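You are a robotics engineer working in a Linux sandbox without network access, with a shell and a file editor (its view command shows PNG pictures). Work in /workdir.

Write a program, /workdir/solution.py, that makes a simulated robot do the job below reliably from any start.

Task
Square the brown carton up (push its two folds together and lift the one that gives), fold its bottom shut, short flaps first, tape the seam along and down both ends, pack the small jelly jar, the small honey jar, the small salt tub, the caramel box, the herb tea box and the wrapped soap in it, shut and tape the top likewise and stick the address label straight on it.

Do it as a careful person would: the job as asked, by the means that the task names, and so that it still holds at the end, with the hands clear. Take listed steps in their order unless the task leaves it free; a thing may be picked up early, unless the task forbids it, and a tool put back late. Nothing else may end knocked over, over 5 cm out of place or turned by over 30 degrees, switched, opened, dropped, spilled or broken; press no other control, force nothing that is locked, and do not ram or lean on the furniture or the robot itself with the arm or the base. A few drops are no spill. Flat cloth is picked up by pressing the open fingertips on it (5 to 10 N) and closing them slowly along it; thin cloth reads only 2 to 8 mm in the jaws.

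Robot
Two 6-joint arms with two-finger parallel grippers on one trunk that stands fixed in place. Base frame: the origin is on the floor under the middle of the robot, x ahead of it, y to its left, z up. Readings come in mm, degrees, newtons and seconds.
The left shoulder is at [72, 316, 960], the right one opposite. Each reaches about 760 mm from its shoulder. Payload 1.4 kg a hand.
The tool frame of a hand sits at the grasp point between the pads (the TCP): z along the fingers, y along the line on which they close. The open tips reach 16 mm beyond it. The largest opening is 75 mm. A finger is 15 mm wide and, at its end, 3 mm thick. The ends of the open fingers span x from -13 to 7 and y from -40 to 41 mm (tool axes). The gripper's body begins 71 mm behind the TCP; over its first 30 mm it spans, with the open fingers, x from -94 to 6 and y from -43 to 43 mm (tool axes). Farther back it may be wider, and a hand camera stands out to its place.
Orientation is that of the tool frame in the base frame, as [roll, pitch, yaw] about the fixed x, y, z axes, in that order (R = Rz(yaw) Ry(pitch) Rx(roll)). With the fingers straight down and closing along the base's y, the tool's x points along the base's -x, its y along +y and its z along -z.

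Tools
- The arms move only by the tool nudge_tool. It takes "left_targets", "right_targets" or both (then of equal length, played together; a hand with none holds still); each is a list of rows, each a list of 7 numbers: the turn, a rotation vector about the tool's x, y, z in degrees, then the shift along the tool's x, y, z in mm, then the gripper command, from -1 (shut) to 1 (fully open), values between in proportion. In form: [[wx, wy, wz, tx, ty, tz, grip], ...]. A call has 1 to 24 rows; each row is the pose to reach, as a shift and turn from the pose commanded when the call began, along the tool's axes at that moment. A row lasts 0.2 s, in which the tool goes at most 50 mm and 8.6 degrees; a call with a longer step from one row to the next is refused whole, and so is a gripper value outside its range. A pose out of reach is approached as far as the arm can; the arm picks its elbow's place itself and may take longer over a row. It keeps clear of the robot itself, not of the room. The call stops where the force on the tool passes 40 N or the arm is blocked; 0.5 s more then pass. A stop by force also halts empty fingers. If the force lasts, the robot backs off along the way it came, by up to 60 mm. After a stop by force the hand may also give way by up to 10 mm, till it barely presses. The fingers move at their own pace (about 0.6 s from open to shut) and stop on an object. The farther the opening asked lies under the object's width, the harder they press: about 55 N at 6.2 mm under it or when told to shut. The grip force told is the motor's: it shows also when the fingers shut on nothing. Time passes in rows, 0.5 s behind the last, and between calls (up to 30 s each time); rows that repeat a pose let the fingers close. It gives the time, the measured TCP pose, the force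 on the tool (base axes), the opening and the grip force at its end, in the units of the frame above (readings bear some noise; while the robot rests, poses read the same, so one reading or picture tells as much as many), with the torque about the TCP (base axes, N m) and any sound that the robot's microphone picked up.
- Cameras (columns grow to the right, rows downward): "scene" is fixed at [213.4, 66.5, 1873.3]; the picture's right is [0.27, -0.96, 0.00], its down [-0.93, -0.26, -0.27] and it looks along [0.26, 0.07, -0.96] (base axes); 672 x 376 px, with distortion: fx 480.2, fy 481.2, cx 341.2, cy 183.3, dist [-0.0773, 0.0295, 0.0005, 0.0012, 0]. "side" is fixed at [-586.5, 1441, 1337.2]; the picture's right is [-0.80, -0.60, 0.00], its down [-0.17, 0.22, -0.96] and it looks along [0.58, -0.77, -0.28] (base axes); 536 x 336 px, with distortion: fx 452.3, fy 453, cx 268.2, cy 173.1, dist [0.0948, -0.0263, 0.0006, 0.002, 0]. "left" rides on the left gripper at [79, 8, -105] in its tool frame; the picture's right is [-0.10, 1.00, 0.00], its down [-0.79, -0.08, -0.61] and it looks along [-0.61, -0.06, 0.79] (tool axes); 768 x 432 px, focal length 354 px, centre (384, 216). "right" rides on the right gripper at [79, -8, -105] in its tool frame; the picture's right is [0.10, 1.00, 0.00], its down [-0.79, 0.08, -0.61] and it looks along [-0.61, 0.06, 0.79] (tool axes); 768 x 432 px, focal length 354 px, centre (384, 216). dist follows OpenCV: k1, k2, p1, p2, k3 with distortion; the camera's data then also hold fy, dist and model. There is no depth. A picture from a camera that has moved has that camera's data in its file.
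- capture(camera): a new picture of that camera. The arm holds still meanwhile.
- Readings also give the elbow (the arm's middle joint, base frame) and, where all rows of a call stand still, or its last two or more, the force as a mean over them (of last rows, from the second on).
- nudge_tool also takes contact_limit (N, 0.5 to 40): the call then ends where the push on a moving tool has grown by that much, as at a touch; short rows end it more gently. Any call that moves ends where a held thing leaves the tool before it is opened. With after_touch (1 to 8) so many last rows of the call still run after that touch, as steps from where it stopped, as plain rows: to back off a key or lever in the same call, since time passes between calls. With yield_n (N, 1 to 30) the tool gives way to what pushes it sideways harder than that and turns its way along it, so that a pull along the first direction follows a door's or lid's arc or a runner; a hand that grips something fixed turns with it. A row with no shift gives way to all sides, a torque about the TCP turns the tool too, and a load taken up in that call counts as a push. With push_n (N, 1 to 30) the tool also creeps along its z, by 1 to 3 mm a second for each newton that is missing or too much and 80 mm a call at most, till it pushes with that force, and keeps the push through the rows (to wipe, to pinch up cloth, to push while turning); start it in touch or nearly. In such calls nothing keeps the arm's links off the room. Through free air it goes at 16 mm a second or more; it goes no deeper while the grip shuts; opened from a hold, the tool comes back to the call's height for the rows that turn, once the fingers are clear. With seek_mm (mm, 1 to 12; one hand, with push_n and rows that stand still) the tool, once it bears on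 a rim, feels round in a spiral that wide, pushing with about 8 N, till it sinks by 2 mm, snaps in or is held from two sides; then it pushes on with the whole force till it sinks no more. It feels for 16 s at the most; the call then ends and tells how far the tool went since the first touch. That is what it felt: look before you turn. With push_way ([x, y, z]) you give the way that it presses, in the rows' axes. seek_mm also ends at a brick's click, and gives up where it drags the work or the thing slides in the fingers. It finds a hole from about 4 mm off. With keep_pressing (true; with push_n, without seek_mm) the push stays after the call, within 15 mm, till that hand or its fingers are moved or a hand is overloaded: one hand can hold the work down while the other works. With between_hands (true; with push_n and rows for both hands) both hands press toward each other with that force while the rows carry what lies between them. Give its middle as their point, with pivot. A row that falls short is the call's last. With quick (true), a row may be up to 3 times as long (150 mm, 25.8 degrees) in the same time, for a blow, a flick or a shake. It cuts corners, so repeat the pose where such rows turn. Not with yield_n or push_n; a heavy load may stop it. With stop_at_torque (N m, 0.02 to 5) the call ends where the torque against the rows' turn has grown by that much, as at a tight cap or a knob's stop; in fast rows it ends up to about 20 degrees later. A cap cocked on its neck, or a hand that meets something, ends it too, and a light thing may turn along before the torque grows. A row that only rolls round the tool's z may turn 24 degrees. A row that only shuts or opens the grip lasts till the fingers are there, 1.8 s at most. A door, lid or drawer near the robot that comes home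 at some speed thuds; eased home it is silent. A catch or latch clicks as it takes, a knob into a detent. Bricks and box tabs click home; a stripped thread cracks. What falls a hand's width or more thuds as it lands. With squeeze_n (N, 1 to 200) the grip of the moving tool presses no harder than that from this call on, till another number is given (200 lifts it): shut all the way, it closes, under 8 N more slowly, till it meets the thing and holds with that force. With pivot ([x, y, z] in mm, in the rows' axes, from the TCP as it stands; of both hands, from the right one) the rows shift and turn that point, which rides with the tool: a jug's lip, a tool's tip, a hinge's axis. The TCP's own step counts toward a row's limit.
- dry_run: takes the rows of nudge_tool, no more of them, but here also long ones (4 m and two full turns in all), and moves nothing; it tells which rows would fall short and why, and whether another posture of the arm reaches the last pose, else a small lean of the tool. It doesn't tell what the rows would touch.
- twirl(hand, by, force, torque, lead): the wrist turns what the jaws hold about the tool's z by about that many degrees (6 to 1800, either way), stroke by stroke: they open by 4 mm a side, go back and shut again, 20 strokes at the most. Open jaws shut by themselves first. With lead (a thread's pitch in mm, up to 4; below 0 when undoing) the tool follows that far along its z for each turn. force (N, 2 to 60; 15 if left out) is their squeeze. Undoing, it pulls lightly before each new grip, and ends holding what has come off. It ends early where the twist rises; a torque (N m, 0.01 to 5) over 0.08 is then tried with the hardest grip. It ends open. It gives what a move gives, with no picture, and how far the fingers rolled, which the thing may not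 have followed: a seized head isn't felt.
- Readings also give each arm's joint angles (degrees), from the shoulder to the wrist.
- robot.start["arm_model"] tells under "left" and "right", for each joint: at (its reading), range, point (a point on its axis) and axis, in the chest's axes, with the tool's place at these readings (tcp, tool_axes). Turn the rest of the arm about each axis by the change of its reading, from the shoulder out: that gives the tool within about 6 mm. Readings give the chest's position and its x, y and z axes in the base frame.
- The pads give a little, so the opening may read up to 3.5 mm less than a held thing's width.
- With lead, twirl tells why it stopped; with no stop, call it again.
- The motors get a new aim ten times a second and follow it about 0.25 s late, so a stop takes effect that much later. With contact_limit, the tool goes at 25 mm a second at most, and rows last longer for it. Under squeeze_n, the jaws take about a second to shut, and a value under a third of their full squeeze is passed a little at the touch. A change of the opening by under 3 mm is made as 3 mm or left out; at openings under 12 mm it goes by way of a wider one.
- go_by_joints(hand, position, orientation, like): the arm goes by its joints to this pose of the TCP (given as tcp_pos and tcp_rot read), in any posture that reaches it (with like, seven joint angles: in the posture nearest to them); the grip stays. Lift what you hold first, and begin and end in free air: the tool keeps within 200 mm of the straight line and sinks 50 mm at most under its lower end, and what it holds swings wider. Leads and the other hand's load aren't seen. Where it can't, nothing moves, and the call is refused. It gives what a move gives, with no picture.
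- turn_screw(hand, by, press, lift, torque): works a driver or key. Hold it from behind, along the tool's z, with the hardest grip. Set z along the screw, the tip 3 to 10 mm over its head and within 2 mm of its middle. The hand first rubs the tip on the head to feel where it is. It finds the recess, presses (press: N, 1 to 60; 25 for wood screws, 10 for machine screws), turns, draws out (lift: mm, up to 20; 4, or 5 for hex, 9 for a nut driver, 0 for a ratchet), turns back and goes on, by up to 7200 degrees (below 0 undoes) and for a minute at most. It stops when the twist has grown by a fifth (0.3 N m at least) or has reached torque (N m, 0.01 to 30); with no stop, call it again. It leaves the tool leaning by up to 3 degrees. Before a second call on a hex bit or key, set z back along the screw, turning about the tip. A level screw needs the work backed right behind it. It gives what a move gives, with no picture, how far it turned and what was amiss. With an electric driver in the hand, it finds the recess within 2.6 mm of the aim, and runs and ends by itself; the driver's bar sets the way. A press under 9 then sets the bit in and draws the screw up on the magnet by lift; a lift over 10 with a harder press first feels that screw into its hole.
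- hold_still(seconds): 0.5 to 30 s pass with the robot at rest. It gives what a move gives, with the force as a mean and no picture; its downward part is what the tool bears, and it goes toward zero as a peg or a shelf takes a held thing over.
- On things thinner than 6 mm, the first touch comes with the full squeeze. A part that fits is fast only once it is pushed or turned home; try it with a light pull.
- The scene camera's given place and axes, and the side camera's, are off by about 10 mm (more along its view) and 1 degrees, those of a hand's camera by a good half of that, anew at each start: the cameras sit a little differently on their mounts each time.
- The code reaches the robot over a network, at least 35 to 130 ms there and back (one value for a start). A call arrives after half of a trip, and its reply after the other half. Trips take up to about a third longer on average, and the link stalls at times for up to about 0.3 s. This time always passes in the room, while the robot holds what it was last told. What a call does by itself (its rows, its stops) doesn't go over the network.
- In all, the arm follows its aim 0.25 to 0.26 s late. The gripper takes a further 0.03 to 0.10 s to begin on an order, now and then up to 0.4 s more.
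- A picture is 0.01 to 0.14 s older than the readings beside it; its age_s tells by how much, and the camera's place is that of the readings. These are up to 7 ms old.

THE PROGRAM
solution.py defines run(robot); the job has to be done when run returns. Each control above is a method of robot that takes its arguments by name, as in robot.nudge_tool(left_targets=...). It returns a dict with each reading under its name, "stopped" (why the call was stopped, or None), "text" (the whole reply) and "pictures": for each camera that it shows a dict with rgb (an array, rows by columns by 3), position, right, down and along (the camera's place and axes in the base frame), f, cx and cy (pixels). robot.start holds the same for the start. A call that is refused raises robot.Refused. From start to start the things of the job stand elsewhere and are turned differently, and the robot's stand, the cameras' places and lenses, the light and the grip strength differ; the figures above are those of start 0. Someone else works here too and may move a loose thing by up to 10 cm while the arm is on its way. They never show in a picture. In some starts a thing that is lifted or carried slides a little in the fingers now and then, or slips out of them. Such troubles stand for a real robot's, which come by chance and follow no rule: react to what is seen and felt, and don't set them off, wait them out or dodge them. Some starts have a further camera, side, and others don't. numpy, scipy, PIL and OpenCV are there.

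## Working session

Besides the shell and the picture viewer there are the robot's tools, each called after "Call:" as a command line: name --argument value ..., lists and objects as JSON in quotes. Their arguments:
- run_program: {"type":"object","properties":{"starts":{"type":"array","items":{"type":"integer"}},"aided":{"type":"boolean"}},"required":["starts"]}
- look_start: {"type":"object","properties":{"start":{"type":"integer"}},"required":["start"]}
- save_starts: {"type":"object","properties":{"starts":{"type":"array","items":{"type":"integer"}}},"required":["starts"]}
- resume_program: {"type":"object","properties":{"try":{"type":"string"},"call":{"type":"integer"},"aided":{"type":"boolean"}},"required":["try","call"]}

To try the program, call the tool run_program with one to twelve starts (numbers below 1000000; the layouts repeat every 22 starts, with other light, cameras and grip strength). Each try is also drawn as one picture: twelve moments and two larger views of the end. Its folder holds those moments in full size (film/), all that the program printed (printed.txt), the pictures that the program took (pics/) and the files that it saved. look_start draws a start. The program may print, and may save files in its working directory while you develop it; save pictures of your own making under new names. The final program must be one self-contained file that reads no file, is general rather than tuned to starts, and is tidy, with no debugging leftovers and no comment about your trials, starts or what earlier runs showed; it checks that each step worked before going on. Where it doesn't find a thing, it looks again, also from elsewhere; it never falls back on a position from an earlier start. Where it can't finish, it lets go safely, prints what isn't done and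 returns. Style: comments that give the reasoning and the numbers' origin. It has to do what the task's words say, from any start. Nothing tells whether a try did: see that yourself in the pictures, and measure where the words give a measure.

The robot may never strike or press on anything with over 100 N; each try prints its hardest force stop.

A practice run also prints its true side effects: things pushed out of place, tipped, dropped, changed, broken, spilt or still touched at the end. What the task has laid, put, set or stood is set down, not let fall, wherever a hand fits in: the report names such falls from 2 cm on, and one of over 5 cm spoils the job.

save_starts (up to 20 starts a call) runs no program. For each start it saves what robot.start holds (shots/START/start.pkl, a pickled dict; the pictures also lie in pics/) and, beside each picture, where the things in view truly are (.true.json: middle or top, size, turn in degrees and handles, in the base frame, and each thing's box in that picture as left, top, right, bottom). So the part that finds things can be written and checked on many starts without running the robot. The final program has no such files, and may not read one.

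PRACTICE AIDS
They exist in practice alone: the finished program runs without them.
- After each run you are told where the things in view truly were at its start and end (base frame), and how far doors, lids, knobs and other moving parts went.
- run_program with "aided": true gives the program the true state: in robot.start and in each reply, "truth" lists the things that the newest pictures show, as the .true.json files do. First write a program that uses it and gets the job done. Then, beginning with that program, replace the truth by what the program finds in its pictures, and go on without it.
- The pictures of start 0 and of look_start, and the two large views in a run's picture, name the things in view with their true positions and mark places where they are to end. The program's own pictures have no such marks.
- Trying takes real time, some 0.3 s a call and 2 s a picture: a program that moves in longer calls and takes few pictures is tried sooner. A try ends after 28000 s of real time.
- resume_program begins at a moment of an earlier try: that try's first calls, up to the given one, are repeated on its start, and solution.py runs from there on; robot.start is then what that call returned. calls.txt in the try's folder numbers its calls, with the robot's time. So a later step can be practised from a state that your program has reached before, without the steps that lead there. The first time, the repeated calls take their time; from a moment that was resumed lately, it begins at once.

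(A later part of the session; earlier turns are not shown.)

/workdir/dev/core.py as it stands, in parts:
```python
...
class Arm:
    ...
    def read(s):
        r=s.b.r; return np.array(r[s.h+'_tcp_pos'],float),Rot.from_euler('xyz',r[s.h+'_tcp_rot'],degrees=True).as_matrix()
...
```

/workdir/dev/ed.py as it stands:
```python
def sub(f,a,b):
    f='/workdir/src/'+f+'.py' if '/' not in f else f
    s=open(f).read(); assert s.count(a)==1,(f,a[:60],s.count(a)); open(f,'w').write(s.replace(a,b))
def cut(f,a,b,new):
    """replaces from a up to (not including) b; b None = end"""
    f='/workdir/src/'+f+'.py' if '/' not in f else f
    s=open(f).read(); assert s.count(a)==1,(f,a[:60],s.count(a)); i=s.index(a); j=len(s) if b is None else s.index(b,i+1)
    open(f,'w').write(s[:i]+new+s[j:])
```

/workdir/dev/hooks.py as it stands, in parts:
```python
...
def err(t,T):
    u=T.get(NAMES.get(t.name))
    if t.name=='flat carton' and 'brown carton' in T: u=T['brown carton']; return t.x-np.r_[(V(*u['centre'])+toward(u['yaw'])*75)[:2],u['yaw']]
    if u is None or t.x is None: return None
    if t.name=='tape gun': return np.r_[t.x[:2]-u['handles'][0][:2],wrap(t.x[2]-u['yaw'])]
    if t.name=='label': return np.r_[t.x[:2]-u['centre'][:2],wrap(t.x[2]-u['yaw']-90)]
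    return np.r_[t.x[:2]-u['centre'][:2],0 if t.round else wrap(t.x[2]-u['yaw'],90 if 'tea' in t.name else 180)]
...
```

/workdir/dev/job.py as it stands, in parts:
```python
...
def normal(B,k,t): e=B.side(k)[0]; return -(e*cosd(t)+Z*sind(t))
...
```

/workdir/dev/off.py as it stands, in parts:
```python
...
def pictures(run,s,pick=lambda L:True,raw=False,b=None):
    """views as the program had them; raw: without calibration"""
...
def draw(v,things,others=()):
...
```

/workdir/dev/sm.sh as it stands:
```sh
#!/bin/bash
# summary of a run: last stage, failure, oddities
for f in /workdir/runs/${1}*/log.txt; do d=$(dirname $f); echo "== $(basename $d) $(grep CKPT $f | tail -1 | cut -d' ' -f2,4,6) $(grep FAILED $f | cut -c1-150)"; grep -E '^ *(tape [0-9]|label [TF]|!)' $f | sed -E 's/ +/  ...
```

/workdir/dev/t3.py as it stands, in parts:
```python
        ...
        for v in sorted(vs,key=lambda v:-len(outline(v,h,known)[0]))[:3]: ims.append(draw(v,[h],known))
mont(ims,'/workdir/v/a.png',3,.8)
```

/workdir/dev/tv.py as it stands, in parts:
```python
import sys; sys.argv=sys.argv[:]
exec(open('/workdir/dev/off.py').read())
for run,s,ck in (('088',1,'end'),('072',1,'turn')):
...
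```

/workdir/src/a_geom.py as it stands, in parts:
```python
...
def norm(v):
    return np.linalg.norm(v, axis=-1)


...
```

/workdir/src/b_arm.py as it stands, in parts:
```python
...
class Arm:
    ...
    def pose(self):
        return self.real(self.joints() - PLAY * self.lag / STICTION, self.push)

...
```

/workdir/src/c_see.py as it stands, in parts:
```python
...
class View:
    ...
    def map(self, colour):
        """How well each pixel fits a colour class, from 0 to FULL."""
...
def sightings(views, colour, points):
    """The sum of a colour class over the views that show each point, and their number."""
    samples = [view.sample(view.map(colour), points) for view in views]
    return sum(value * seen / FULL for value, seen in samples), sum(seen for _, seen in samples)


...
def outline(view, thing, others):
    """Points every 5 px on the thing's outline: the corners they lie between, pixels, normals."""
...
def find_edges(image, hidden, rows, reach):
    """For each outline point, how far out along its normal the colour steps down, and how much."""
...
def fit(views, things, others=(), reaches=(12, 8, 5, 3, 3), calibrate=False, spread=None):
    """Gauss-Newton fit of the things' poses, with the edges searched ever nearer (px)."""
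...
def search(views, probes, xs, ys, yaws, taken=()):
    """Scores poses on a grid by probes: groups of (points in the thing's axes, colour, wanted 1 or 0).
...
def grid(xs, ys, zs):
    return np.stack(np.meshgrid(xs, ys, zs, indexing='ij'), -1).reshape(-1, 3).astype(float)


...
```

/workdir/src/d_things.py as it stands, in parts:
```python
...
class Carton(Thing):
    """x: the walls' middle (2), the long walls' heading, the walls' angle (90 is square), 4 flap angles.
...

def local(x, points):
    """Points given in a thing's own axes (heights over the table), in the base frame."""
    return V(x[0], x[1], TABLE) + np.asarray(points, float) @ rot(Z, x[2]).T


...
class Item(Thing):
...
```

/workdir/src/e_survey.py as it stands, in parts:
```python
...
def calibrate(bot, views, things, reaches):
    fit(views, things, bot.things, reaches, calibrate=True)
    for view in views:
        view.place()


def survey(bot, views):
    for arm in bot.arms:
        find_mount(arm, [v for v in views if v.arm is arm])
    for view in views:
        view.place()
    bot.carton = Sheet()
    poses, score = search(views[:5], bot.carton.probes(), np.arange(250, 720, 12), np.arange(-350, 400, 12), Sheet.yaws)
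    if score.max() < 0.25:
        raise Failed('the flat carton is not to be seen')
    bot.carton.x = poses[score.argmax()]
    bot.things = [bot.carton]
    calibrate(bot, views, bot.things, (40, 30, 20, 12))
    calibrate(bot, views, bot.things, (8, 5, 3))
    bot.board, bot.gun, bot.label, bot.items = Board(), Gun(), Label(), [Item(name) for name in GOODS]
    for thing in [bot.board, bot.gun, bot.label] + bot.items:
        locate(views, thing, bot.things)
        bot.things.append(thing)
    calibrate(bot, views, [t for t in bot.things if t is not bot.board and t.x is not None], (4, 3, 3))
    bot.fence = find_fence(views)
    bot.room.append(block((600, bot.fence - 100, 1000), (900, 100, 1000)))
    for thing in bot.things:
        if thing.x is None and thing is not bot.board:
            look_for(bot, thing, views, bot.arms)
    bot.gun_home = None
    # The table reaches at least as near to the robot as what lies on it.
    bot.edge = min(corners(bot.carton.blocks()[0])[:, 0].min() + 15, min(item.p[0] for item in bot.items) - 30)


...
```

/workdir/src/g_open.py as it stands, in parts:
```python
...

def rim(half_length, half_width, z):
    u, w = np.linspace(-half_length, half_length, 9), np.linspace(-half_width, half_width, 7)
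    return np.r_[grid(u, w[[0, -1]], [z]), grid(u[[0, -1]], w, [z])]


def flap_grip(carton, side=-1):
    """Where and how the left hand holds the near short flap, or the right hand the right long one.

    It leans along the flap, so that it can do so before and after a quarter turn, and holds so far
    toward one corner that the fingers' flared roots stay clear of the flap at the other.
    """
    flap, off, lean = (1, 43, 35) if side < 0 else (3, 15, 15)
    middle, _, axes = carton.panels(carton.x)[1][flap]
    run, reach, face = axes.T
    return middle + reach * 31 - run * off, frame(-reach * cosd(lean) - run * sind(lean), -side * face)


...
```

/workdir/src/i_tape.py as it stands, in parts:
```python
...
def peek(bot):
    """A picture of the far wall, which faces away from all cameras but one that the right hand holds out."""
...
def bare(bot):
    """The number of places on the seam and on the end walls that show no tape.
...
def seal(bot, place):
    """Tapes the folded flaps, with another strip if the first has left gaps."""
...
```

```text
truly, at the start (base frame, mm): small jelly jar middle [508.0, 632.0, 751.0], turned -177.0 degrees; brown carton inside top [440.0, 225.0, 798.0], turned -90.0 degrees; small honey jar middle [442.0, 427.0, 751.0], turned -118.0 degrees; small salt tub middle [437.0, 659.0, 750.0], turned 89.0 degrees; caramel box middle [340.0, -223.0, 750.0], turned -92.0 degrees; herb tea box middle [360.0, -93.0, 752.0], turned -134.0 degrees; wrapped soap middle [357.0, -330.0, 737.0], turned -131.0 degrees; address label middle [555.0, 485.0, 795.0], turned -90.0 degrees; brown carton back bottom flap middle [396.0, 75.0, 731.0], turned to 0.0 degrees (shut 90.0, open 0.0); brown carton right bottom flap middle [400.0, 40.0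, 724.0], turned to -0.0 degrees (shut 90.0, open 0.0); brown carton back wall middle [485.0, 75.0, 731.0], turned to 178.0 degrees (shut 90.0, open 0.0); brown carton front bottom flap middle [396.0, 225.0, 722.0], turned to 0.0 degrees (shut 90.0, open 0.0); brown carton left bottom flap middle [400.0, 260.0, 728.0], turned to 0.0 degrees (shut 90.0, open 0.0); brown carton back top flap middle [574.0, 75.0, 731.0], turned to 0.0 degrees (shut 90.0, open 0.0); brown carton left wall middle [485.0, 260.0, 728.0], turned to 2.0 degrees (shut 90.0, open 0.0); red tape gun middle [599.0, -191.0, 749.0], turned 45.0 degrees
truly, at the end (base frame, mm): small jelly jar middle [508.0, 632.0, 751.0], turned -177.0 degrees; brown carton inside top [420.0, 57.0, 798.0], turned -108.0 degrees; small honey jar middle [442.0, 427.0, 751.0], turned -118.0 degrees; small salt tub middle [437.0, 659.0, 750.0], turned 89.0 degrees; caramel box middle [565.0, -385.0, 750.0], turned -91.0 degrees; herb tea box middle [447.0, -403.0, 752.0], turned -134.0 degrees; wrapped soap middle [357.0, -330.0, 737.0], turned -131.0 degrees; address label middle [555.0, 485.0, 795.0], turned -90.0 degrees; brown carton right wall middle [405.0, -133.0, 724.0], turned to 2.0 degrees (shut 90.0, open 0.0); brown carton right bottom flap middle [324.0, -106.0, 724.0], turned to -0.1 degrees (shut 90.0, open 0.0); brown carton right top flap middle [485.0, -160.0, 724.0], turned to -0.1 degrees (shut 90.0, open 0.0); label feeder middle [581.0, 485.0, 757.0], turned -90.0 degrees; brown carton back wall middle [416.0, -100.0, 731.0], turned to 178.0 degrees (shut 90.0, open 0.0); brown carton back bottom flap middle [331.0, -72.0, 731.0], turned to 0.1 degrees (shut 90.0, open 0.0); brown carton back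 top flap middle [500.0, -127.0, 731.0], turned to 0.1 degrees (shut 90.0, open 0.0); red tape gun middle [599.0, -191.0, 749.0], turned 45.0 degrees
truly, parts that move: brown carton back bottom flap turns from 90 (shut) to 0 (open) degrees: 0 at the start, 0 to 0.1 on the way, 0.1 at the end; brown carton right bottom flap turns from 90 (shut) to 0 (open) degrees: -0 at the start, -0.1 to -0 on the way, -0.1 at the end; brown carton back wall turns from 90 (shut) to 0 (open) degrees: 178 at the start, 168.2 to 178 on the way, 178 at the end; brown carton front bottom flap turns from 90 (shut) to 0 (open) degrees: 0 at the start, 0 to 0.1 on the way, 0.1 at the end; brown carton left bottom flap turns from 90 (shut) to 0 (open) degrees: 0 at the start, 0 to 0 on the way, 0 at the end; brown carton back top flap turns from 90 (shut) to 0 (open) degrees: 0 at the start, 0 to 0.1 on the way, 0.1 at the end; brown carton left wall turns from 90 (shut) to 0 (open) degrees: 2 at the start, 2 to 11.8 on the way, 2 at the end; brown carton left top flap turns from 90 (shut) to 0 (open) degrees: 0 at the start, 0 to 0 on the way, 0 at the end
FAILED stand Failed('the left hand cannot reach [ 570. -501.  886.]')

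start 11: the program ran to its end; ended at 729 s after 532 calls; force stops 0; side effects: parcel back top is still touched; picture: runs/094_start11/film.png
truly, at the start (base frame, mm): brown carton middle [553.0, 82.0, 722.0], turned -100.0 degrees; small jelly jar middle [503.0, 304.0, 751.0], turned -26.0 degrees; brown carton inside top [509.0, 89.0, 798.0], turned -100.0 degrees; small honey jar middle [534.0, 448.0, 751.0], turned -176.0 degrees; small salt tub middle [443.0, 480.0, 750.0], turned 1.0 degrees; caramel box middle [431.0, -258.0, 750.0], turned 178.0 degrees; herb tea box middle [385.0, -334.0, 752.0], turned 78.0 degrees; wrapped soap middle [442.0, -435.0, 737.0], turned 12.0 degrees; address label middle [657.0, 318.0, 795.0], turned -59.0 degrees; brown carton back bottom flap middle [439.0, -51.0, 731.0], turned to 0.0 degrees (shut 90.0, open 0.0); brown carton back wall middle [527.0, -66.0, 731.0], turned to 178.0 degrees (shut 90.0, open 0.0); brown carton front bottom flap middle [465.0, 97.0, 722.0], turned to 0.0 degrees (shut 90.0, open 0.0); brown carton left bottom flap middle [475.0, 131.0, 728.0], turned to 0.0 degrees (shut 90.0, open 0.0); brown carton back top flap middle [614.0, -81.0, 731.0], turned to 0.0 degrees (shut 90.0, open 0.0); brown carton left wall middle [559.0, 116.0, 728.0], turned to 2.0 degrees (shut 90.0, open 0.0); brown carton front top flap middle [640.0, 66.0, 722.0], turned to 0.0 degrees (shut 90.0, open 0.0)
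truly, at the end (base frame, mm): brown carton middle [496.0, -158.0, 784.0], turned 163.0 degrees; small jelly jar middle [601.0, -67.0, 762.0], turned -178.0 degrees; brown carton inside top [513.0, -83.0, 741.0], turned 163.0 degrees; small honey jar middle [466.0, -36.0, 778.0], turned -40.0 degrees; small salt tub middle [539.0, -45.0, 765.0], turned -77.0 degrees; caramel box middle [436.0, -103.0, 778.0], turned -29.0 degrees; herb tea box middle [566.0, -135.0, 764.0], turned 156.0 degrees; wrapped soap middle [503.0, -108.0, 753.0], turned -18.0 degrees; address label middle [657.0, 318.0, 795.0], turned -59.0 degrees; brown carton right top flap middle [453.0, -66.0, 856.0], turned to 65.4 degrees (shut 90.0, open 0.0); brown carton front top flap middle [506.0, -159.0, 873.0], turned to 3.7 degrees (shut 90.0, open 0.0); brown carton back top flap middle [553.0, -13.0, 873.0], turned to -2.3 degrees (shut 90.0, open 0.0); brown carton left top flap middle [603.0, -109.0, 842.0], turned to 58.0 degrees (shut 90.0, open 0.0); brown carton right wall middle [413.0, -52.0, 798.0], turned to 91.1 degrees (shut 90.0, open 0.0); brown carton back wall middle [543.0, -11.0, 785.0], turned to 88.9 degrees (shut 90.0, open 0.0); brown carton right bottom flap middle [444.0, -62.0, 747.0], turned to 89.7 degrees (shut 90.0, open 0.0)
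truly, parts that move: brown carton back bottom flap turns from 90 (shut) to 0 (open) degrees: 0 at the start, -1.4 to 90.3 on the way, 90 at the end; brown carton back wall turns from 90 (shut) to 0 (open) degrees: 178 at the start, 45 to 178 on the way, 88.9 at the end; brown carton front bottom flap turns from 90 (shut) to 0 (open) degrees: 0 at the start, -1.4 to 90.3 on the way, 90 at the end; brown carton left bottom flap turns from 90 (shut) to 0 (open) degrees: 0 at the start, -5.5 to 107.1 on the way, 89.7 at the end; brown carton back top flap turns from 90 (shut) to 0 (open) degrees: 0 at the start, -8 to 56.9 on the way, -2.3 at the end; brown carton left wall turns from 90 (shut) to 0 (open) degrees: 2 at the start, 2 to 135 on the way, 91.1 at the end; brown carton front top flap turns from 90 (shut) to 0 (open) degrees: 0 at the start, -1.9 to 75 on the way, 3.7 at the end; brown carton right bottom flap turns from 90 (shut) to 0 (open) degrees: -0 at the start, -0 to 117.5 on the way, 89.7 at the end
FAILED long2 Failed('the long flaps did not fold')

start 12: the program ran to its end; ended at 184 s after 136 calls; force stops 0; side effects: none; picture: runs/094_start12/film.png
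truly, at the start (base frame, mm): brown carton middle [344.0, 114.0, 722.0], turned -86.0 degrees; small jelly jar middle [409.0, 344.0, 751.0], turned 69.0 degrees; brown carton inside top [300.0, 112.0, 798.0], turned -86.0 degrees; small honey jar middle [318.0, 343.0, 751.0], turned -179.0 degrees; small salt tub middle [325.0, 498.0, 750.0], turned -127.0 degrees; caramel box middle [338.0, -197.0, 750.0], turned 148.0 degrees; herb tea box middle [325.0, -322.0, 752.0], turned 38.0 degrees; wrapped soap middle [316.0, -418.0, 737.0], turned 86.0 degrees; address label middle [634.0, 353.0, 795.0], turned -98.0 degrees; brown carton back bottom flap middle [265.0, -41.0, 731.0], turned to 0.0 degrees (shut 90.0, open 0.0); brown carton back wall middle [354.0, -35.0, 731.0], turned to 178.0 degrees (shut 90.0, open 0.0); brown carton left wall middle [342.0, 149.0, 728.0], turned to 2.0 degrees (shut 90.0, open 0.0); brown carton left bottom flap middle [257.0, 144.0, 728.0], turned to 0.0 degrees (shut 90.0, open 0.0); brown carton front bottom flap middle [256.0, 109.0, 722.0], turned to 0.0 degrees (shut 90.0, open 0.0); brown carton back top flap middle [442.0, -30.0, 731.0], turned to 0.0 degrees (shut 90.0, open 0.0); brown carton left top flap middle [427.0, 155.0, 728.0], turned to 0.0 degrees (shut 90.0, open 0.0)
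truly, at the end (base frame, mm): brown carton middle [463.0, 66.0, 722.0], turned -82.0 degrees; small jelly jar middle [409.0, 344.0, 751.0], turned 69.0 degrees; brown carton inside top [419.0, 60.0, 798.0], turned -82.0 degrees; small honey jar middle [318.0, 343.0, 751.0], turned -179.0 degrees; small salt tub middle [325.0, 498.0, 750.0], turned -127.0 degrees; caramel box middle [394.0, -510.0, 750.0], turned 179.0 degrees; herb tea box middle [325.0, -322.0, 752.0], turned 38.0 degrees; wrapped soap middle [316.0, -418.0, 737.0], turned 86.0 degrees; address label middle [634.0, 353.0, 795.0], turned -98.0 degrees; brown carton left bottom flap middle [364.0, 169.0, 799.0], turned to -0.0 degrees (shut 90.0, open 0.0); brown carton back bottom flap middle [374.0, 61.0, 875.0], turned to 0.0 degrees (shut 90.0, open 0.0); brown carton front bottom flap middle [375.0, 54.0, 722.0], turned to 0.3 degrees (shut 90.0, open 0.0); brown carton left wall middle [448.0, 180.0, 799.0], turned to 92.4 degrees (shut 90.0, open 0.0); brown carton back wall middle [462.0, 72.0, 875.0], turned to 87.6 degrees (shut 90.0, open 0.0); brown carton right bottom flap middle [393.0, -53.0, 799.0], turned to -0.0 degrees (shut 90.0, open 0.0); brown carton left top flap middle [532.0, 191.0, 799.0], turned to 0.3 degrees (shut 90.0, open 0.0)
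truly, parts that move: brown carton back bottom flap turns from 90 (shut) to 0 (open) degrees: 0 at the start, 0 to 0 on the way, 0 at the end; brown carton back wall turns from 90 (shut) to 0 (open) degrees: 178 at the start, 45 to 178 on the way, 87.6 at the end; brown carton left wall turns from 90 (shut) to 0 (open) degrees: 2 at the start, 2 to 135 on the way, 92.4 at the end; brown carton left bottom flap turns from 90 (shut) to 0 (open) degrees: 0 at the start, 0 to 0 on the way, -0 at the end; brown carton front bottom flap turns from 90 (shut) to 0 (open) degrees: 0 at the start, 0 to 0.3 on the way, 0.3 at the end; brown carton back top flap turns from 90 (shut) to 0 (open) degrees: 0 at the start, 0 to 0 on the way, 0 at the end; brown carton left top flap turns from 90 (shut) to 0 (open) degrees: 0 at the start, 0 to 0.3 on the way, 0.3 at the end; brown carton front top flap turns from 90 (shut) to 0 (open) degrees: 0 at the start, 0 to 0 on the way, 0 at the end
FAILED stand Failed('the flap was missed')
```

```bash
cd /workdir; dev/sm.sh 094
```

```text
== 094_start0 near 134 192 FAILED near the short flaps did not fold
 tape gun [ 543. -321. 46.] err [-1.7 -1.7 0.7] 0.79 838
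 label [558. 432. -0.] err [ 2.5 -3.4 -0.2] 0.97 316
== 094_start10 stand 128 197 FAILED stand the left hand cannot reach [ 570. -501.  886.]
 tape gun [ 539. -270. 45.] err [-5.9 -1.5 0.4] 0.82 891
 label [558. 479. -0.] err [ 3. -5.7 -0.4] 0.94 192
 ! 82 stopped in row 2 (right hand): the arm was blocked (hand on something outside); the commanded 
== 094_start11 long2 508 703 FAILED long2 the long flaps did not fold
 tape gun [ 583. -420. 36.] err [-5.3 1.3 -0.4] 0.84 734
 label [659. 316. 31.] err [ 2.4 -1.9 -0.3] 0.97 444
 ! 295 heard: snap
 tape 23 23 22 22 22 21 22 21 21 20 22 22 27 27
== 094_start12 stand 107 160 FAILED stand the flap was missed
 tape gun [ 492. -405. 39.] err [-3.5 2.5 0.5] 0.85 774
 label [632. 352. -9.] err [-2.4 -0.5 -0.5] 0.97 456
 ! 112 left hand : row 2 (row 2: the arm would meet the robot's body; short by 38.0 mm and 3.0 degre
 ! 113 left hand : row 1 (row 1: the arm would meet the robot's body; short by 12.0 mm and 1.0 degre
 ! 122 left hand : row 2 (row 2: the arm would meet the robot's body; short by 38.0 mm and 2.0 degre
 ! 123 left hand : row 1 (row 1: the arm would meet the robot's body; short by 13.0 mm and 1.0 degre
== 094_start2 drag 61 96 FAILED drag the flat carton could not be slid into reach
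 tape gun [ 584. -476. 49.] err [-3.1 1.8 0.7] 0.85 643
 label [696. 325. -32.] err [-1.7 0.3 -0.3] 0.96 365
== 094_start3 seal 211 273 FAILED seal the tape did not take
 tape gun [ 485. -413. 53.] err [-3. 1.8 0.9] 0.84 767
 label [503. 382. 12.] err [-1.3 -2.7 -0.3] 0.97 461
== 094_start4 seal 205 266 FAILED seal the tape did not take
 tape gun [ 491. -481. 47.] err [-3.4 4.3 0.8] 0.86 600
 label [564. 263. -21.] err [ 1.3 2.4 -0.1] 0.97 427
 ! 38 stopped in row 4 (right hand): the held thing left the tool; the commanded pose is now the mea
 ! 45 stopped in row 4 (right hand): the held thing left the tool; the commanded pose is now the mea
 ! 249 stopped in row 2 (right hand): the arm was blocked; the commanded pose is now the measured on
== 094_start5 turn 339 455 FAILED turn the right arm was stopped on its way
 tape gun [ 523. -436. 37.] err [-2.5 5.2 0.4] 0.82 647
 label [466. 283. -25.] err [-0.7 0.7 -0.2] 0.96 522
 ! 121 left hand : row 2 (row 2: the arm would meet the robot's body; short by 38.0 mm and 2.0 degre
 ! 122 left hand : row 1 (row 1: the arm would meet the robot's body; short by 13.0 mm and 1.0 degre
 ! 131 left hand : row 2 (row 2: the arm would meet the robot's body; short by 37.0 mm and 2.0 degre
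 ! 312 heard: snap
== 094_start6 long 162 215 FAILED long the left arm was stopped on its way
 tape gun [ 559. -393. 34.] err [-4.3 -0.8 0.9] 0.84 749
 label [620. 350. 27.] err [-1.7 -3.1 0.3] 0.96 397
 ! 177 left hand : row 10 (row 10: the arm would meet the other arm; short by 6.0 mm and 0.0 degrees
 ! 178 left hand : row 1 (row 1: the arm would meet the other arm; short by 19.0 mm and 0.0 degrees)
 ! 179 left hand : row 1 (row 1: the arm would meet the other arm; short by 17.0 mm and 0.0 degrees)
== 094_start7 seal 197 256 FAILED seal the right hand cannot reach [619. -95. 841.]
 tape gun [ 643. -313. 47.] err [-4. 1.3 0.6] 0.82 698
 label [744. 432. -6.] err [-2.7 -1.7 -0.1] 0.96 227
== 094_start8 long 185 252 FAILED long the left hand cannot reach [  33. -546.  986.]
 tape gun [ 542. -370. 46.] err [-2.5 -1.4 0.9] 0.86 823
 label [574. 419. 18.] err [-4.2 -4.8 -0.3] 0.96 255
 ! 187 the right forearm leant on something, up to 41 N
 ! 188 stopped in row 2 (right hand): the arm was blocked; the commanded pose is now the measured on
 ! 189 stopped in row 2 (right hand): the arm was blocked; the commanded pose is now the measured on
 ! 190 stopped in row 2 (right hand): the arm was blocked; the commanded pose is now the measured on
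== 094_start9 room 32 34 FAILED room the right hand cannot reach [811.  25. 835.]
 tape gun [ 553. -251. 59.] err [-1.2 -0.2 0.9] 0.44 388
 label [561. 471. 17.] err [-1.6 0.7 -0.1] 0.86 197
```

```bash
cd /workdir
sed -i "s/grep -E '^ \*(tape|label|!)'/grep -E '^ *(tape [0-9]|label [TF]|!)'/" dev/sm.sh
cat > dev/l1.sh <<'E'
#!/bin/bash
# l1.sh run start from-pattern [to-pattern]
sed -n "/${3:-.}/,/${4:-^ZZZ}/p" /workdir/runs/${1}_start${2}/log.txt | sed -E 's/\[ +/[/g; s/ +/ /g; s/\. / /g; s/\.\]/]/g; s/ sc [0-9.]+//; s/ err None//; s/ cpu [0-9.]+//; s/ c \[[^;]*;//; s/ tilt None//; s/<[a-z_]+//; s/ [a-z]+=0\b//g; s/ [a-z]+=-0\b//g; s/^(#[0-9]+) t[0-9]+/\1/' | cut -c1-170
E
chmod +x dev/l1.sh; grep -h places runs/094_start{0,2,3,4,5,6,7,8,9,10,11,12}/log.txt | sed -E 's/array|[(),.:{}]//g; s/ +/ /g; s/\[ /[/g'; dev/l1.sh 094 0 'CKPT near' | tail -9;  dev/l1.sh 094 2 'CKPT drag' | tail -14; dev/l1.sh 094 9 'CKPT room' | tail -8; grep -E '^    (caramel|herb|soap)' runs/094_start9/log.txt
```

```text
places [450 -5 -106] 'bottom' [450 -25 -29] 'packing' [460 5 -33] 'top' [510 25 -33]
places [480 -65 -98] 'bottom' [480 -25 -29] 'packing' [480 -5 -37] 'top' [510 -35 -33]
places [420 -50 -114] 'bottom' [450 -25 -29] 'packing' [460 5 -33] 'top' [510 -35 -33]
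places [435 -95 -106] 'bottom' [450 -25 -29] 'packing' [460 5 -33] 'top' [520 -35 -29]
places [435 -125 -106] 'bottom' [430 -15 -29] 'packing' [430 5 -33] 'top' [440 35 -25]
places [480 -50 -98] 'bottom' [450 -25 -29] 'packing' [460 5 -33] 'top' [510 -35 -33]
places [480 -65 -98] 'bottom' [490 -35 -29] 'packing' [500 -5 -37] 'top' [520 -35 -29]
places [450 -65 -106] 'bottom' [450 -25 -29] 'packing' [450 5 -33] 'top' [510 -15 -33]
places [435 40 -106] 'bottom' [430 45 -25] 'packing' [440 55 -33] 'top' [480 55 -37]
places [435 -35 -114] 'bottom' [430 5 -29] 'packing' [440 15 -33] 'top' [490 55 -37]
places [480 -65 -98] 'bottom' [470 -25 -29] 'packing' [470 -5 -37] 'top' [510 -35 -33]
places [495 -20 -82] 'bottom' [450 -25 -29] 'packing' [460 5 -33] 'top' [500 -15 -33]
#151 press_down | l [425 49 915] e[9 -7 18] f[4.3 -4.4 -15.5] g74
 TRUE cin [448, -20, 891] yaw -24.0; bb=-2 lb=78 rb=61 bw=94 lw=86 rw=86
#153 fold_near | r [518 -51 940] e[1 4 0] f[-0.8 -0.7 1.3] g0
#154 fold_near | r [506 -52 926] e[1 -3 0] f[-0.4 -0.1 1.1] g0
#155 fold_near | r [494 -54 906] e[-5 -8 -6] f[-0.2 0.5 -2.5] g0
#156 fold_near | r [495 -51 898] e[-3 -6 -1] f[2 2.1 -4.7] g0
#157 fold_near | r [496 -46 883] e[-2 -2 -7] f[1.9 2.4 -4.5] g0
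 TRUE cin [448, -18, 891] yaw -24.0; fb=-1 lb=88 rb=108 bw=93 lw=87 rw=87
FAILED near the short flaps did not fold
 saw flat carton [493 -59 -90] moved 0 sup 0.84/362 err [-1.1 1 -0.2] 
#98 drag | l [467 26 737] e[0 0 0] f[-0.4 -0.3 -2 ] g0 | r [467 -144 739] e[-1 0 1] f[-0.5 0.3 -2.5] g0
#99 drag | l [466 27 731] e[-1 4 -1] f[-0.1 -1.2 -6.9] g0 | r [461 -144 735] e[17 1 1] f[-1.9 -0 -4.5] g0
#100 drag | l [467 25 797] e[0 2 -5] f[-0.3 0.3 2.5] g0 | r [442 -148 800] e[-1 -2 -3] f[0.2 0 2.7] g0
#101 go | l [306 233 987] e[-1 0 0] f[-0.2 -0.2 0.5] g75
#102 go | r [307 -232 988] e[0 1 1] f[-0.4 0.1 -0.1] g74
 saw flat carton [492 -59 -90] moved 1 sup 0.91/343 err [-0.9 0.8 0.6] 
#106 go | l [470 25 784] e[3 -1 2] f[0.1 -0.7 -1.8] g0
#107 go | r [467 -144 783] e[0 0 0] f[-0.1 0.2 -0.9] g0
 saw flat carton [492 -59 -90] moved 1 sup 0.87/374 err [-0.2 0.9 0.6] 
#111 drag | l [468 25 738] e[1 -1 1] f[0.2 -1 -2.9] g0 | r [466 -144 739] e[0 0 1] f[-0.4 0.4 -2.4] g0
#112 drag | l [467 27 731] e[0 4 -1] f[-0.3 -1 -6.7] g0 | r [461 -145 735] e[17 1 1] f[-1.6 0.2 -4.7] g0
#113 drag | l [467 24 799] e[0 2 -3] f[0.1 -0.1 1.7] g0 | r [443 -147 801] e[0 -1 -2] f[0.2 -0.1 2.8] g0
FAILED drag the flat carton could not be slid into reach
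#45 go | r [363 4 825] e[-1 1 0] f[-0.3 -0.2 -0.3] g75
#49 go | r [303 -234 986] e[-3 -1 -1] f[0.6 0.6 0 ] g75
 saw caramel box [383 31 111] moved inf sup 0.61/20 err [18.8 28.9 1.7] 
#52 go | r [382 33 825] e[-1 2 0] f[-0.4 -0.9 -0.2] g75
#56 go | r [306 -233 988] e[-1 0 1] f[1 0.5 -1.5] g75
#59 go | r [312 -350 958] e[1 0 0] f[-0.3 -0.3 0.5] g75
 saw caramel box [811 25 91] moved inf sup 0.52/16 err [446.6 22.8 -17.6] 
FAILED room the right hand cannot reach [811 25 835]
    herb tea box [ 366. -135.   24.] err [0.4 0.5 0.9] 0.47 273
    caramel box [364.   2. 109.] err [-0.1  0.3  0.3] 0.49 320
    soap [ 396. -390.   54.] err [ 9.9  9.3 -2.1] 0.42 79
```

```bash
cd /workdir; cat > dev/sh.py <<'E'
"""sh.py run start cols scale n1 n2 ...: pictures (by capture number) with the things' outlines as the program had them"""
exec(open('/workdir/dev/off.py').read())
run,s,cols,scale=sys.argv[1:5]; ns=list(map(int,sys.argv[5:]))
b,views,T=pictures(run,s,lambda L:L['n'] in ns)
ims=[]
for v in views:
    th=[]
    for cls,name,state_,x in v.L['things']:
        t=Item(name) if cls=='Item' else Carton(x,state_) if cls=='Carton' else globals()[cls](); t.x=x; th.append(t)
    im=cv2.resize(draw(v,th,th),(768,432)); cv2.putText(im,str(v.L['n']),(5,20),0,.7,(0,255,255),2); ims.append(im)
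c=int(cols); ims+=[ims[0]*0]*(-len(ims)%c)
cv2.imwrite('/workdir/v/a.png',cv2.resize(np.vstack([np.hstack(ims[i:i+c]) for i in range(0,len(ims),c)]),None,fx=float(scale),fy=float(scale),interpolation=cv2.INTER_AREA))
E
export OMP_NUM_THREADS=1; python3 dev/sh.py 094 9 2 0.8 46 47 53 48; dev/l1.sh 094 0 'CKPT near' | head -24 | cut -c1-130
```

```text
CKPT near call 134 t 192
#135 fold_near | l [330 -18 960] e[0 1 1] f[0.4 0.3 0.8] g38
#136 lift | l [330 -17 1008] e[0 1 -2] f[-0.3 1.5 1.5] g38
#137 fold_near | l [363 83 995] e[2 -1 2] f[0.2 0 1.9] g74
#138 fold_near | l [365 83 953] e[-1 1 3] f[0.6 -0.2 -2.5] g74 | r [566 -77 884] e[-1 3 2] f[2 0.9 -3.8] g0
#139 fold_near | l [380 74 949] e[1 -2 0] f[1.6 -0.6 -0.5] g74 | r [566 -75 885] e[-1 5 3] f[0.3 1.5 -6 ] g0
#140 fold_near | l [391 68 947] e[0 -1 -1] f[2.4 -0.7 0.6] g74 | r [567 -75 886] e[0 5 4] f[-0.8 1.9 -6.9] g0
#141 fold_near | l [402 64 944] e[-3 2 -1] f[3 -1 -0.4] g74 | r [567 -75 886] e[0 5 4] f[-0.9 1.8 -6.8] g0
#142 fold_near | l [412 59 936] e[-4 3 -3] f[3.5 -1.3 -0.9] g74 | r [568 -75 887] e[1 5 4] f[-1.3 1.9 -7.1] g0
#143 fold_near | l [418 56 928] e[-2 2 -2] f[4.3 -2.1 -2.2] g74 | r [568 -74 886] e[1 5 4] f[-1.7 1.8 -7.1] g0
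#144 fold_near | l [421 53 922] e[-1 0 3] f[4.2 -2.6 -4.3] g74 | r [568 -75 886] e[1 5 4] f[-1.6 1.8 -7 ] g0
#145 fold_near | l [423 52 917] e[2 -2 9] f[4.6 -3.4 -8.3] g74 | r [568 -74 886] e[1 5 4] f[-1.5 1.6 -6.7] g0
#146 fold_near | l [424 50 916] e[6 -5 14] f[4.8 -4.1 -12.6] g74 | r [568 -74 886] e[1 5 4] f[-1.8 1.8 -7.1] g0
#147 fold_near | l [424 49 916] e[8 -8 19] f[5.4 -4.9 -16.3] g74 | r [568 -75 887] e[1 5 4] f[-2.6 2.2 -8 ] g0
#148 press_down | l [424 49 916] e[8 -7 19] f[5.4 -5 -16.1] g74
#149 press_down | l [424 49 916] e[9 -7 18] f[4.9 -4.7 -15.8] g74
#150 press_down | l [424 49 915] e[9 -7 18] f[4.6 -4.5 -15.4] g74
#151 press_down | l [425 49 915] e[9 -7 18] f[4.3 -4.4 -15.5] g74
 TRUE cin [448, -20, 891] yaw -24.0; bb=-2 lb=78 rb=61 bw=94 lw=86 rw=86
#153 fold_near | r [518 -51 940] e[1 4 0] f[-0.8 -0.7 1.3] g0
#154 fold_near | r [506 -52 926] e[1 -3 0] f[-0.4 -0.1 1.1] g0
#155 fold_near | r [494 -54 906] e[-5 -8 -6] f[-0.2 0.5 -2.5] g0
#156 fold_near | r [495 -51 898] e[-3 -6 -1] f[2 2.1 -4.7] g0
#157 fold_near | r [496 -46 883] e[-2 -2 -7] f[1.9 2.4 -4.5] g0
```

View /workdir/v/a.png

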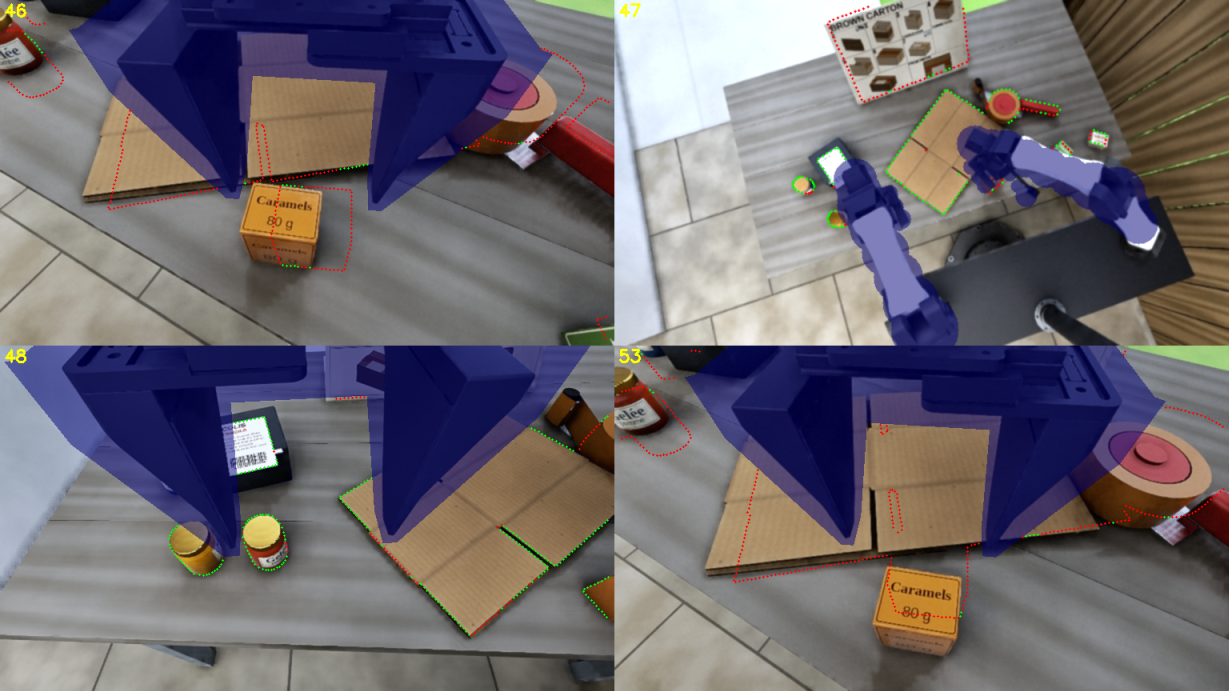

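```bash
cd /workdir; cat > dev/sv2.py <<'E'
exec(open('/workdir/dev/off.py').read())
def sup(v,t,others):
    rows,h=outline(v,t,others)
    if len(rows)<3: return '  -'
    o,d=find_edges(v.map(t.colour),h,rows,3); return '%3d'%(100*((d>.2)&(abs(o)<2)).mean())
def look_for(bot,t,*a): print('MISSING',t.name)
for s in sys.argv[2:]:
    b,views,T=pictures(sys.argv[1],s,lambda L:L['stage']=='survey' and L['n']<=32,raw=True)
    t0=time.process_time(); survey(b,views)
    print(s,'cpu %.0f'%(time.process_time()-t0),'L',*[sup(v,b.carton,b.things) for v in views if v.arm is b.left],'R',*[sup(v,b.carton,b.things) for v in views if v.arm is b.right],
      'err',*[int(norm(e[:2])) for t in b.things for e in [err(t,T)] if e is not None])
    if os.environ.get('V'): print(b.right.error,(b.right.error-b.right.usual)/b.right.spread)
E
export OMP_NUM_THREADS=1; V=1 python3 dev/sv2.py 094 9 & python3 dev/sv2.py 094 0; wait; sed -n '/^def find_mount/,$p' src/c_see.py
```

```text
0 cpu 16 L  97  74 100  78  91  97  98 100  78  98 R  92  98  89  95  84  99  95  99  95  98 err 2 2 4 1 3 3 0 4 0
9 cpu 20 L  95  74   -  89  90 100  95 100  75  76 R   1   3   0   5  13   3  18   0  86   2 err 1 1 1 0 1 2 0 1 13
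[ 0.1  2.3 -0.3 -0.   0.9  1.9  0.1  0.1  0.1  0.4  0.8  0.7 -0.3  2.7 -0.3  0.2 -0.4  7.7 -1.7 -9.2 -1.1  2.3 -0.1] [ 0.1  2.8 -0.8 -0.   0.4  0.9  0.   0.6 -0.3 -1.   0.5  0.  -0.1  0.9 -0.7  0.7  1.4  0.4  0.3  0.2 -2.3  4.6 -0.1]
def find_mount(arm, views):
    """Where the camera sits on the hand, from the two open fingertips.

    They are what stays dark in all pictures. Their ends lie at (4.3, +-39, 16) in tool axes.
    """
    grey = np.max([v.rgb.mean(-1) for v in views], 0)
    dark = (grey < 0.5 * (np.percentile(grey[300:350, 150:620], 20) + np.median(grey[110:150, 220:550])))
    count, labels = cv2.connectedComponents(dark.astype(np.uint8))
    tips = []
    for x0, x1 in ((220, 384), (384, 550)):
        finger = np.bincount(labels[260:300, x0:x1].ravel(), minlength=count + 1)[1:].argmax() + 1
        ys, xs = np.nonzero(labels[:, x0:x1] == finger)
        if len(ys):
            tips.append((x0 + xs[ys <= ys.min() + 2].mean(), ys.min() - 1.0, 1))
    if len(tips) == 2:
        view = views[0]
        rays = unit(V(*tips) @ np.linalg.inv(view.K).T @ view.mount[1].T)
        across = [np.eye(3) - np.outer(r, r) for r in rays]
        ends = [V(4.3, k * (view.gap / 2 + 1.5), 16) for k in (-1, 1)]
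        eye = np.linalg.solve(sum(across), sum(A @ e for A, e in zip(across, ends)))
        if norm(eye - view.mount[0]) < 40 and max(norm(A @ (e - eye)) for A, e in zip(across, ends)) < 1.5:
            arm.error[CAM_SHIFT] = arm.usual[CAM_SHIFT] = eye - view.mount[0]
            arm.spread[CAM_SHIFT] = 0.7
            return True
    return False
```

```bash
cd /workdir; python3 - <<'E'
exec(open('/workdir/dev/ed.py').read())
sub('e_survey','''def survey(bot, views):
''','''def rough_errors(arm, views, sheet):
    """Draws errors at random, ever nearer to the best so far: the fit needs the sheet within 30 px to begin with."""
    rims = [rim(185 + out, 127 + out, 10) for out in (-30, -12, 12, 30)]
    points, signs = local(sheet.x, np.concatenate(rims)), np.repeat((1, 1, -1, -1), len(rims[0]))
    random = np.random.default_rng(0)

    def merit(error):
        for view in views:
            view.eye, view.axes = view.pose(error)
        total, count = sightings(views, card, points)
        return signs @ (total - count / 2) - norm((error - arm.usual) / arm.spread) ** 2

    for scale in (0.7, 0.5, 0.4, 0.3, 0.2):
        arm.error[:] = max([arm.error, *arm.error + scale * arm.spread * random.normal(size=(50, len(arm.error)))], key=merit)


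def survey(bot, views):
''')
sub('e_survey','''    calibrate(bot, views, bot.things, (40, 30, 20, 12))
''','''    fit([view for view in views if not view.arm], bot.things, reaches=(12, 8, 5))
    for arm in bot.arms:
        rough_errors(arm, [view for view in views if view.arm is arm], bot.carton)
    calibrate(bot, views, bot.things, (30, 20, 12))
''')
cut('g_open','def rim(','def flap_grip','')
sub('d_things','def local(x, points)','''def rim(half_length, half_width, z):
    u, w = np.linspace(-half_length, half_length, 9), np.linspace(-half_width, half_width, 7)
    return np.r_[grid(u, w[[0, -1]], [z]), grid(u[[0, -1]], w, [z])]


def local(x, points)''')
E
export OMP_NUM_THREADS=1; (V=1 python3 dev/sv2.py 094 9; python3 dev/sv2.py 094 2 3 4 5 6) & python3 dev/sv2.py 094 0 7 8 10 11 12; wait
```

```text
9 cpu 18 L  96  73   -  90  88 100  96 100  75  75 R  94  92 100  90  94  91  88  94  87  93 err 4 4 3 3 3 3 3 3 5
[ 0.4 -0.3  0.6  5.1  1.3  0.5  0.1  0.1  0.1  0.6  0.8  0.7 -0.1 -0.6  0.3 -0.1 -0.9  7.6 -2.  -9.7  0.1  0.2  0.1] [ 0.5  0.2  0.1  2.2  0.6  0.2  0.   0.1  0.2 -0.3  0.3  0.1 -0.  -0.2 -0.3 -0.4 -0.3  0.4 -0.1 -0.5  0.2  0.4  0.2]
2 cpu 18 L  75   -   -  79  73  93  95  82  96  41 R  95  94 100  87  92  56  85  96  85  96 err 0 3 1 2 0 1 1 0 3
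3 cpu 18 L  81   -   -  67  77  78  64  75  88  76 R  81  94  92  82  72  74  88  96  57  85 err 0 3 3 3 3 1 1 2 3
4 cpu 19 L  97   -   -  98  93  87  82  70  80  84 R  87  97  81  82  86  96  97  96  97  88 err 3 5 2 5 2 3 4 2 5
5 cpu 18 L  73   -   -  68  72  97  73  70  77  83 R  77  72  98  76  55  80  74  89  62  77 err 2 5 0 5 0 1 4 0 5
6 cpu 18 L  80  73   -  78  63  84  94 100  70  75 R  98  69  70  96  87  75  98  97  99  99 err 1 4 3 0 3 3 0 3 0
0 cpu 18 L  97  74 100  78  92  97  98 100  78  98 R  92  98  89  95  84  99  95  99  95  98 err 2 2 4 1 3 3 0 4 0
7 cpu 18 L  77  53  62  58  64  84  87  85  83  61 R  89  97 100  86  96  95  98  92  94  87 err 0 4 3 2 1 1 1 2 2
8 cpu 18 L  94  77   -  84  94  89  80  65  78  86 R  96 100  85  77  63  87  90  96  91  95 err 4 2 6 1 5 5 1 5 1
10 cpu 21 L  75  68  76  63  63  91  89  74  87  81 R  87  98  97  94  83  82  91  91  91  84 err 3 6 6 0 8 7 2 6 13
11 cpu 18 L  97  33   -  96  94  97  97  77  90  93 R  85  94  95  77  89  83  91  83  91  85 err 1 5 3 1 3 3 1 4 3
12 cpu 18 L  75  95   -  99  94  91  94  74  86  67 R  94  96 100  86  76  84  89  97  82  97 err 1 4 2 3 1 1 2 1 3
```

```bash
cd /workdir; dev/l1.sh 094 12 'CKPT stand' | head -9;  dev/l1.sh 094 5 'CKPT stand' 'CKPT fold' | grep -v '^#.* go' | cut -c1-130| head -20; dev/l1.sh 094 10 'CKPT open' | grep -v TRUE | sed -n '4,12p;24,30p' | cut -c1-150
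```

```text
CKPT stand call 107 t 160
#108 go | l [291 154 875] e[-2 0 -1] f[1.5 0.1 -1.2] g45 CLEAR-15
 saw carton [462 73 -83 92 -2 4 0 3] moved 12 sup 0.82/494 cin [419, 60, 798] yaw -82.0; bw=88 lw=92
 ! 112 left hand : row 2 (row 2: the arm would meet the robot's body; short by 38.0 mm and 3.0 degrees)
#112 seize_flap | l [296 157 835] e[0 0 0] f[2.8 0.3 -3.5] g45 CLEAR-50
 ! 113 left hand : row 1 (row 1: the arm would meet the robot's body; short by 12.0 mm and 1.0 degrees)
#113 seize_flap | l [296 157 835] e[0 0 0] f[2.9 0.2 -3.7] g45 CLEAR-41
#114 seize_flap | l [295 158 834] e[-1 0 0] f[0.5 0 -0.6] g0 CLEAR-51
#115 let_go | l [295 158 834] e[-1 0 0] f[0.4 -0 -0.5] g38 CLEAR-51
CKPT stand call 116 t 177
 saw carton [454 -36 -102 93 1 -0 -0 -1] moved 1 sup 0.81/495 cin [408, -33, 798] yaw -103.0; bw=88 lw=92 rw=92
 ! 121 left hand : row 2 (row 2: the arm would meet the robot's body; short by 38.0 mm and 2.0 degrees)
#121 seize_flap | l [326 102 834] e[0 0 0] f[1 0.1 -0.9] g45 CLEAR-16
 ! 122 left hand : row 1 (row 1: the arm would meet the robot's body; short by 13.0 mm and 1.0 degrees)
#122 seize_flap | l [326 102 834] e[0 0 0] f[1 0.1 -1 ] g45 CLEAR-12
#123 seize_flap | l [325 103 833] e[0 0 -1] f[0 -0.1 0.1] g0 CLEAR-17
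#124 let_go | l [325 103 833] e[-1 1 -1] f[0.2 -0.2 -0.1] g38 CLEAR-17
#125 let_go | l [278 114 834] e[1 1 0] f[-5.1 2.4 8.3] g38 CLEAR-53
 anchored [-1.6 0.3 0.8 -1 -1.1 -0.9] 188
 saw carton [455 -36 -102 93 1 -0 -0 -0] moved 1 sup 0.82/476 cin [408, -33, 798] yaw -103.0; bw=88 lw=92 rw=92
 ! 131 left hand : row 2 (row 2: the arm would meet the robot's body; short by 37.0 mm and 2.0 degrees)
#131 seize_flap | l [329 107 833] e[0 0 0] f[0.7 -0.1 -0.6] g45 CLEAR-14
#132 seize_flap | l [380 93 749] e[0 0 0] f[3.6 -0.8 -2.6] g45 CLEAR-8
#133 seize_flap | l [381 93 749] e[1 1 0] f[3.5 -0.9 -3.2] g3 CLEAR1
#135 stand | l [315 -8 966] e[5 -2 8] f[-0.7 0.6 0.4] g2 CLEAR-13
#136 stand | l [314 -12 966] e[4 -6 21] f[-0.1 -1.4 -4.2] g2
#137 stand | l [314 -12 966] e[0 0 0] f[0.6 0.6 1 ] g2
CKPT fold call 137 t 202
 saw flat carton [442 -17 -110] moved 1 sup 0.96/340 err [-1.3 -0.4 -0 ] 
#76 open_tube | l [511 171 726] e[0 0 1] f[0.1 -1.3 -1.2] g0 | r [373 -205 721] e[0 -1 -1] f[0.2 0.4 -4.2] g0
#77 open_tube | l [504 159 722] e[-3 -1 -3] f[-0.9 -3.1 -1.9] g0 | r [379 -191 722] e[2 3 0] f[0.4 2.3 -1.6] g0
#78 open_tube | l [504 160 720] e[-2 1 -5] f[-4.5 -11.4 -1.8] g0 | r [376 -194 722] e[-1 0 0] f[4.2 12.1 -1.8] g0
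#79 open_tube | r [378 -194 743] e[1 0 -2] f[3.4 11.2 4.3] g0
#80 open_tube | l [505 161 720] e[-1 1 -5] f[-6.4 -16.1 -1.5] g0 | r [377 -194 744] e[-1 0 -1] f[5.7 16.2 3.4] g0
#81 open_tube | l [505 162 719] e[-1 2 -5] f[-7.8 -19.9 -1.2] g0 | r [377 -195 746] e[-1 -2 1] f[7.4 20.6 1.8] g0
 ! 82 stopped in row 2 (right hand): the arm was blocked (hand on something outside); the commanded pose is now the measured one 
#82 open_tube | l [501 158 722] e[0 0 0] f[0 0 0] g0 | r [375 -194 751] e[0 0 0] f[0 0 0] g0
#103 push | l [491 131 730] e[-10 -26 7] f[-1.1 1.7 -1.6] g0 | r [423 -92 864] e[13 16 10] f[-0.4 1.1 -8.4] g75
#104 push | l [490 134 729] e[-11 -24 5] f[-0.7 2.2 -2.4] g0 | r [433 -62 879] e[10 12 11] f[-0.1 1.5 -9.2] g75
#105 push | l [490 134 728] e[-10 -23 5] f[-0.4 3.3 -2.4] g0 | r [446 -29 887] e[10 9 13] f[0.7 2.5 -9.3] g75
#106 open_tube | l [491 136 729] e[-9 -21 5] f[0.4 4 -2.5] g0 | r [440 -10 849] e[-9 -8 -17] f[0.3 1.4 -8.8] g75
#107 open_tube | l [537 237 848] e[0 -4 -3] f[-0.4 1.7 -1.9] g0
#108 open_tube | r [454 41 798] e[-18 -18 -29] f[1.2 1.5 -8.1] g75
#111 open_tube | r [424 -93 937] e[8 1 8] f[-0.3 0.1 -7.1] g75
```

```bash
cd /workdir; cat > dev/an1.py <<'E'
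import re,sys,glob,numpy as np
for f in sorted(glob.glob(f'/workdir/runs/{sys.argv[1]}*/log.txt')):
    s=open(f).read()
    if 'CKPT stand' not in s: continue
    o=s[s.index('CKPT open'):s.index('CKPT stand')]
    num=lambda t:np.array(t.split(),float)
    D=[np.linalg.norm(num(a)-num(b)) for a,b in re.findall(r'(?:open_tube|push)\S* \| l \[(.*?)\].*?\| r \[(.*?)\]',o)]
    print(f.split('/')[3][9:].ljust(2),re.search(r'places (\[.*?\])',s)[1].replace('.','').replace('  ',' '),re.findall(r'saw flat carton (\[.*?\])',o)[-1].replace('.','').replace('  ',' '),
      num(re.findall(r'saw carton \[(.*?)\]',o)[-1])[:4].astype(int),*np.round(D[2:12]).astype(int),'!'*('blocked' in o))
E
python3 dev/an1.py 094
```

```text
0  [ 450  -5 -106] [ 454  10 -104] [ 472   92 -105   92] 378 379 381 384 379 374 364 351 325 285 
10 [ 435 -35 -114] [ 442 -17 -110] [ 740 -621  -90   84] 376 378 380 375 165 191 210 231 237 236 !
11 [480 -65 -98] [492 -54 -98] [507  32 -97  92] 378 382 381 384 378 374 365 350 324 290 
12 [495 -20 -82] [474 -13 -83] [465  61 -82  85] 376 377 379 378 376 371 364 350 327 295 
3  [ 420 -50 -114] [ 422 -48 -107] [ 447   32 -106   93] 377 379 380 383 377 372 363 350 324 292 
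4  [ 435 -95 -106] [ 436 -82 -107] [ 459    1 -105   92] 381 382 384 387 383 375 368 354 330 293 
5  [ 435 -125 -106] [ 432 -116 -104] [ 454  -36 -102   93] 375 378 378 379 375 369 362 348 327 291 
6  [480 -50 -98] [473 -33 -97] [482  49 -96  92] 376 378 379 381 377 371 364 349 327 290 
7  [480 -65 -98] [484 -58 -98] [495  26 -97  93] 378 381 381 383 378 373 365 350 327 289 
8  [ 450 -65 -106] [ 448 -73 -107] [ 475    8 -106   92] 379 380 381 384 379 373 365 352 324 287 
```

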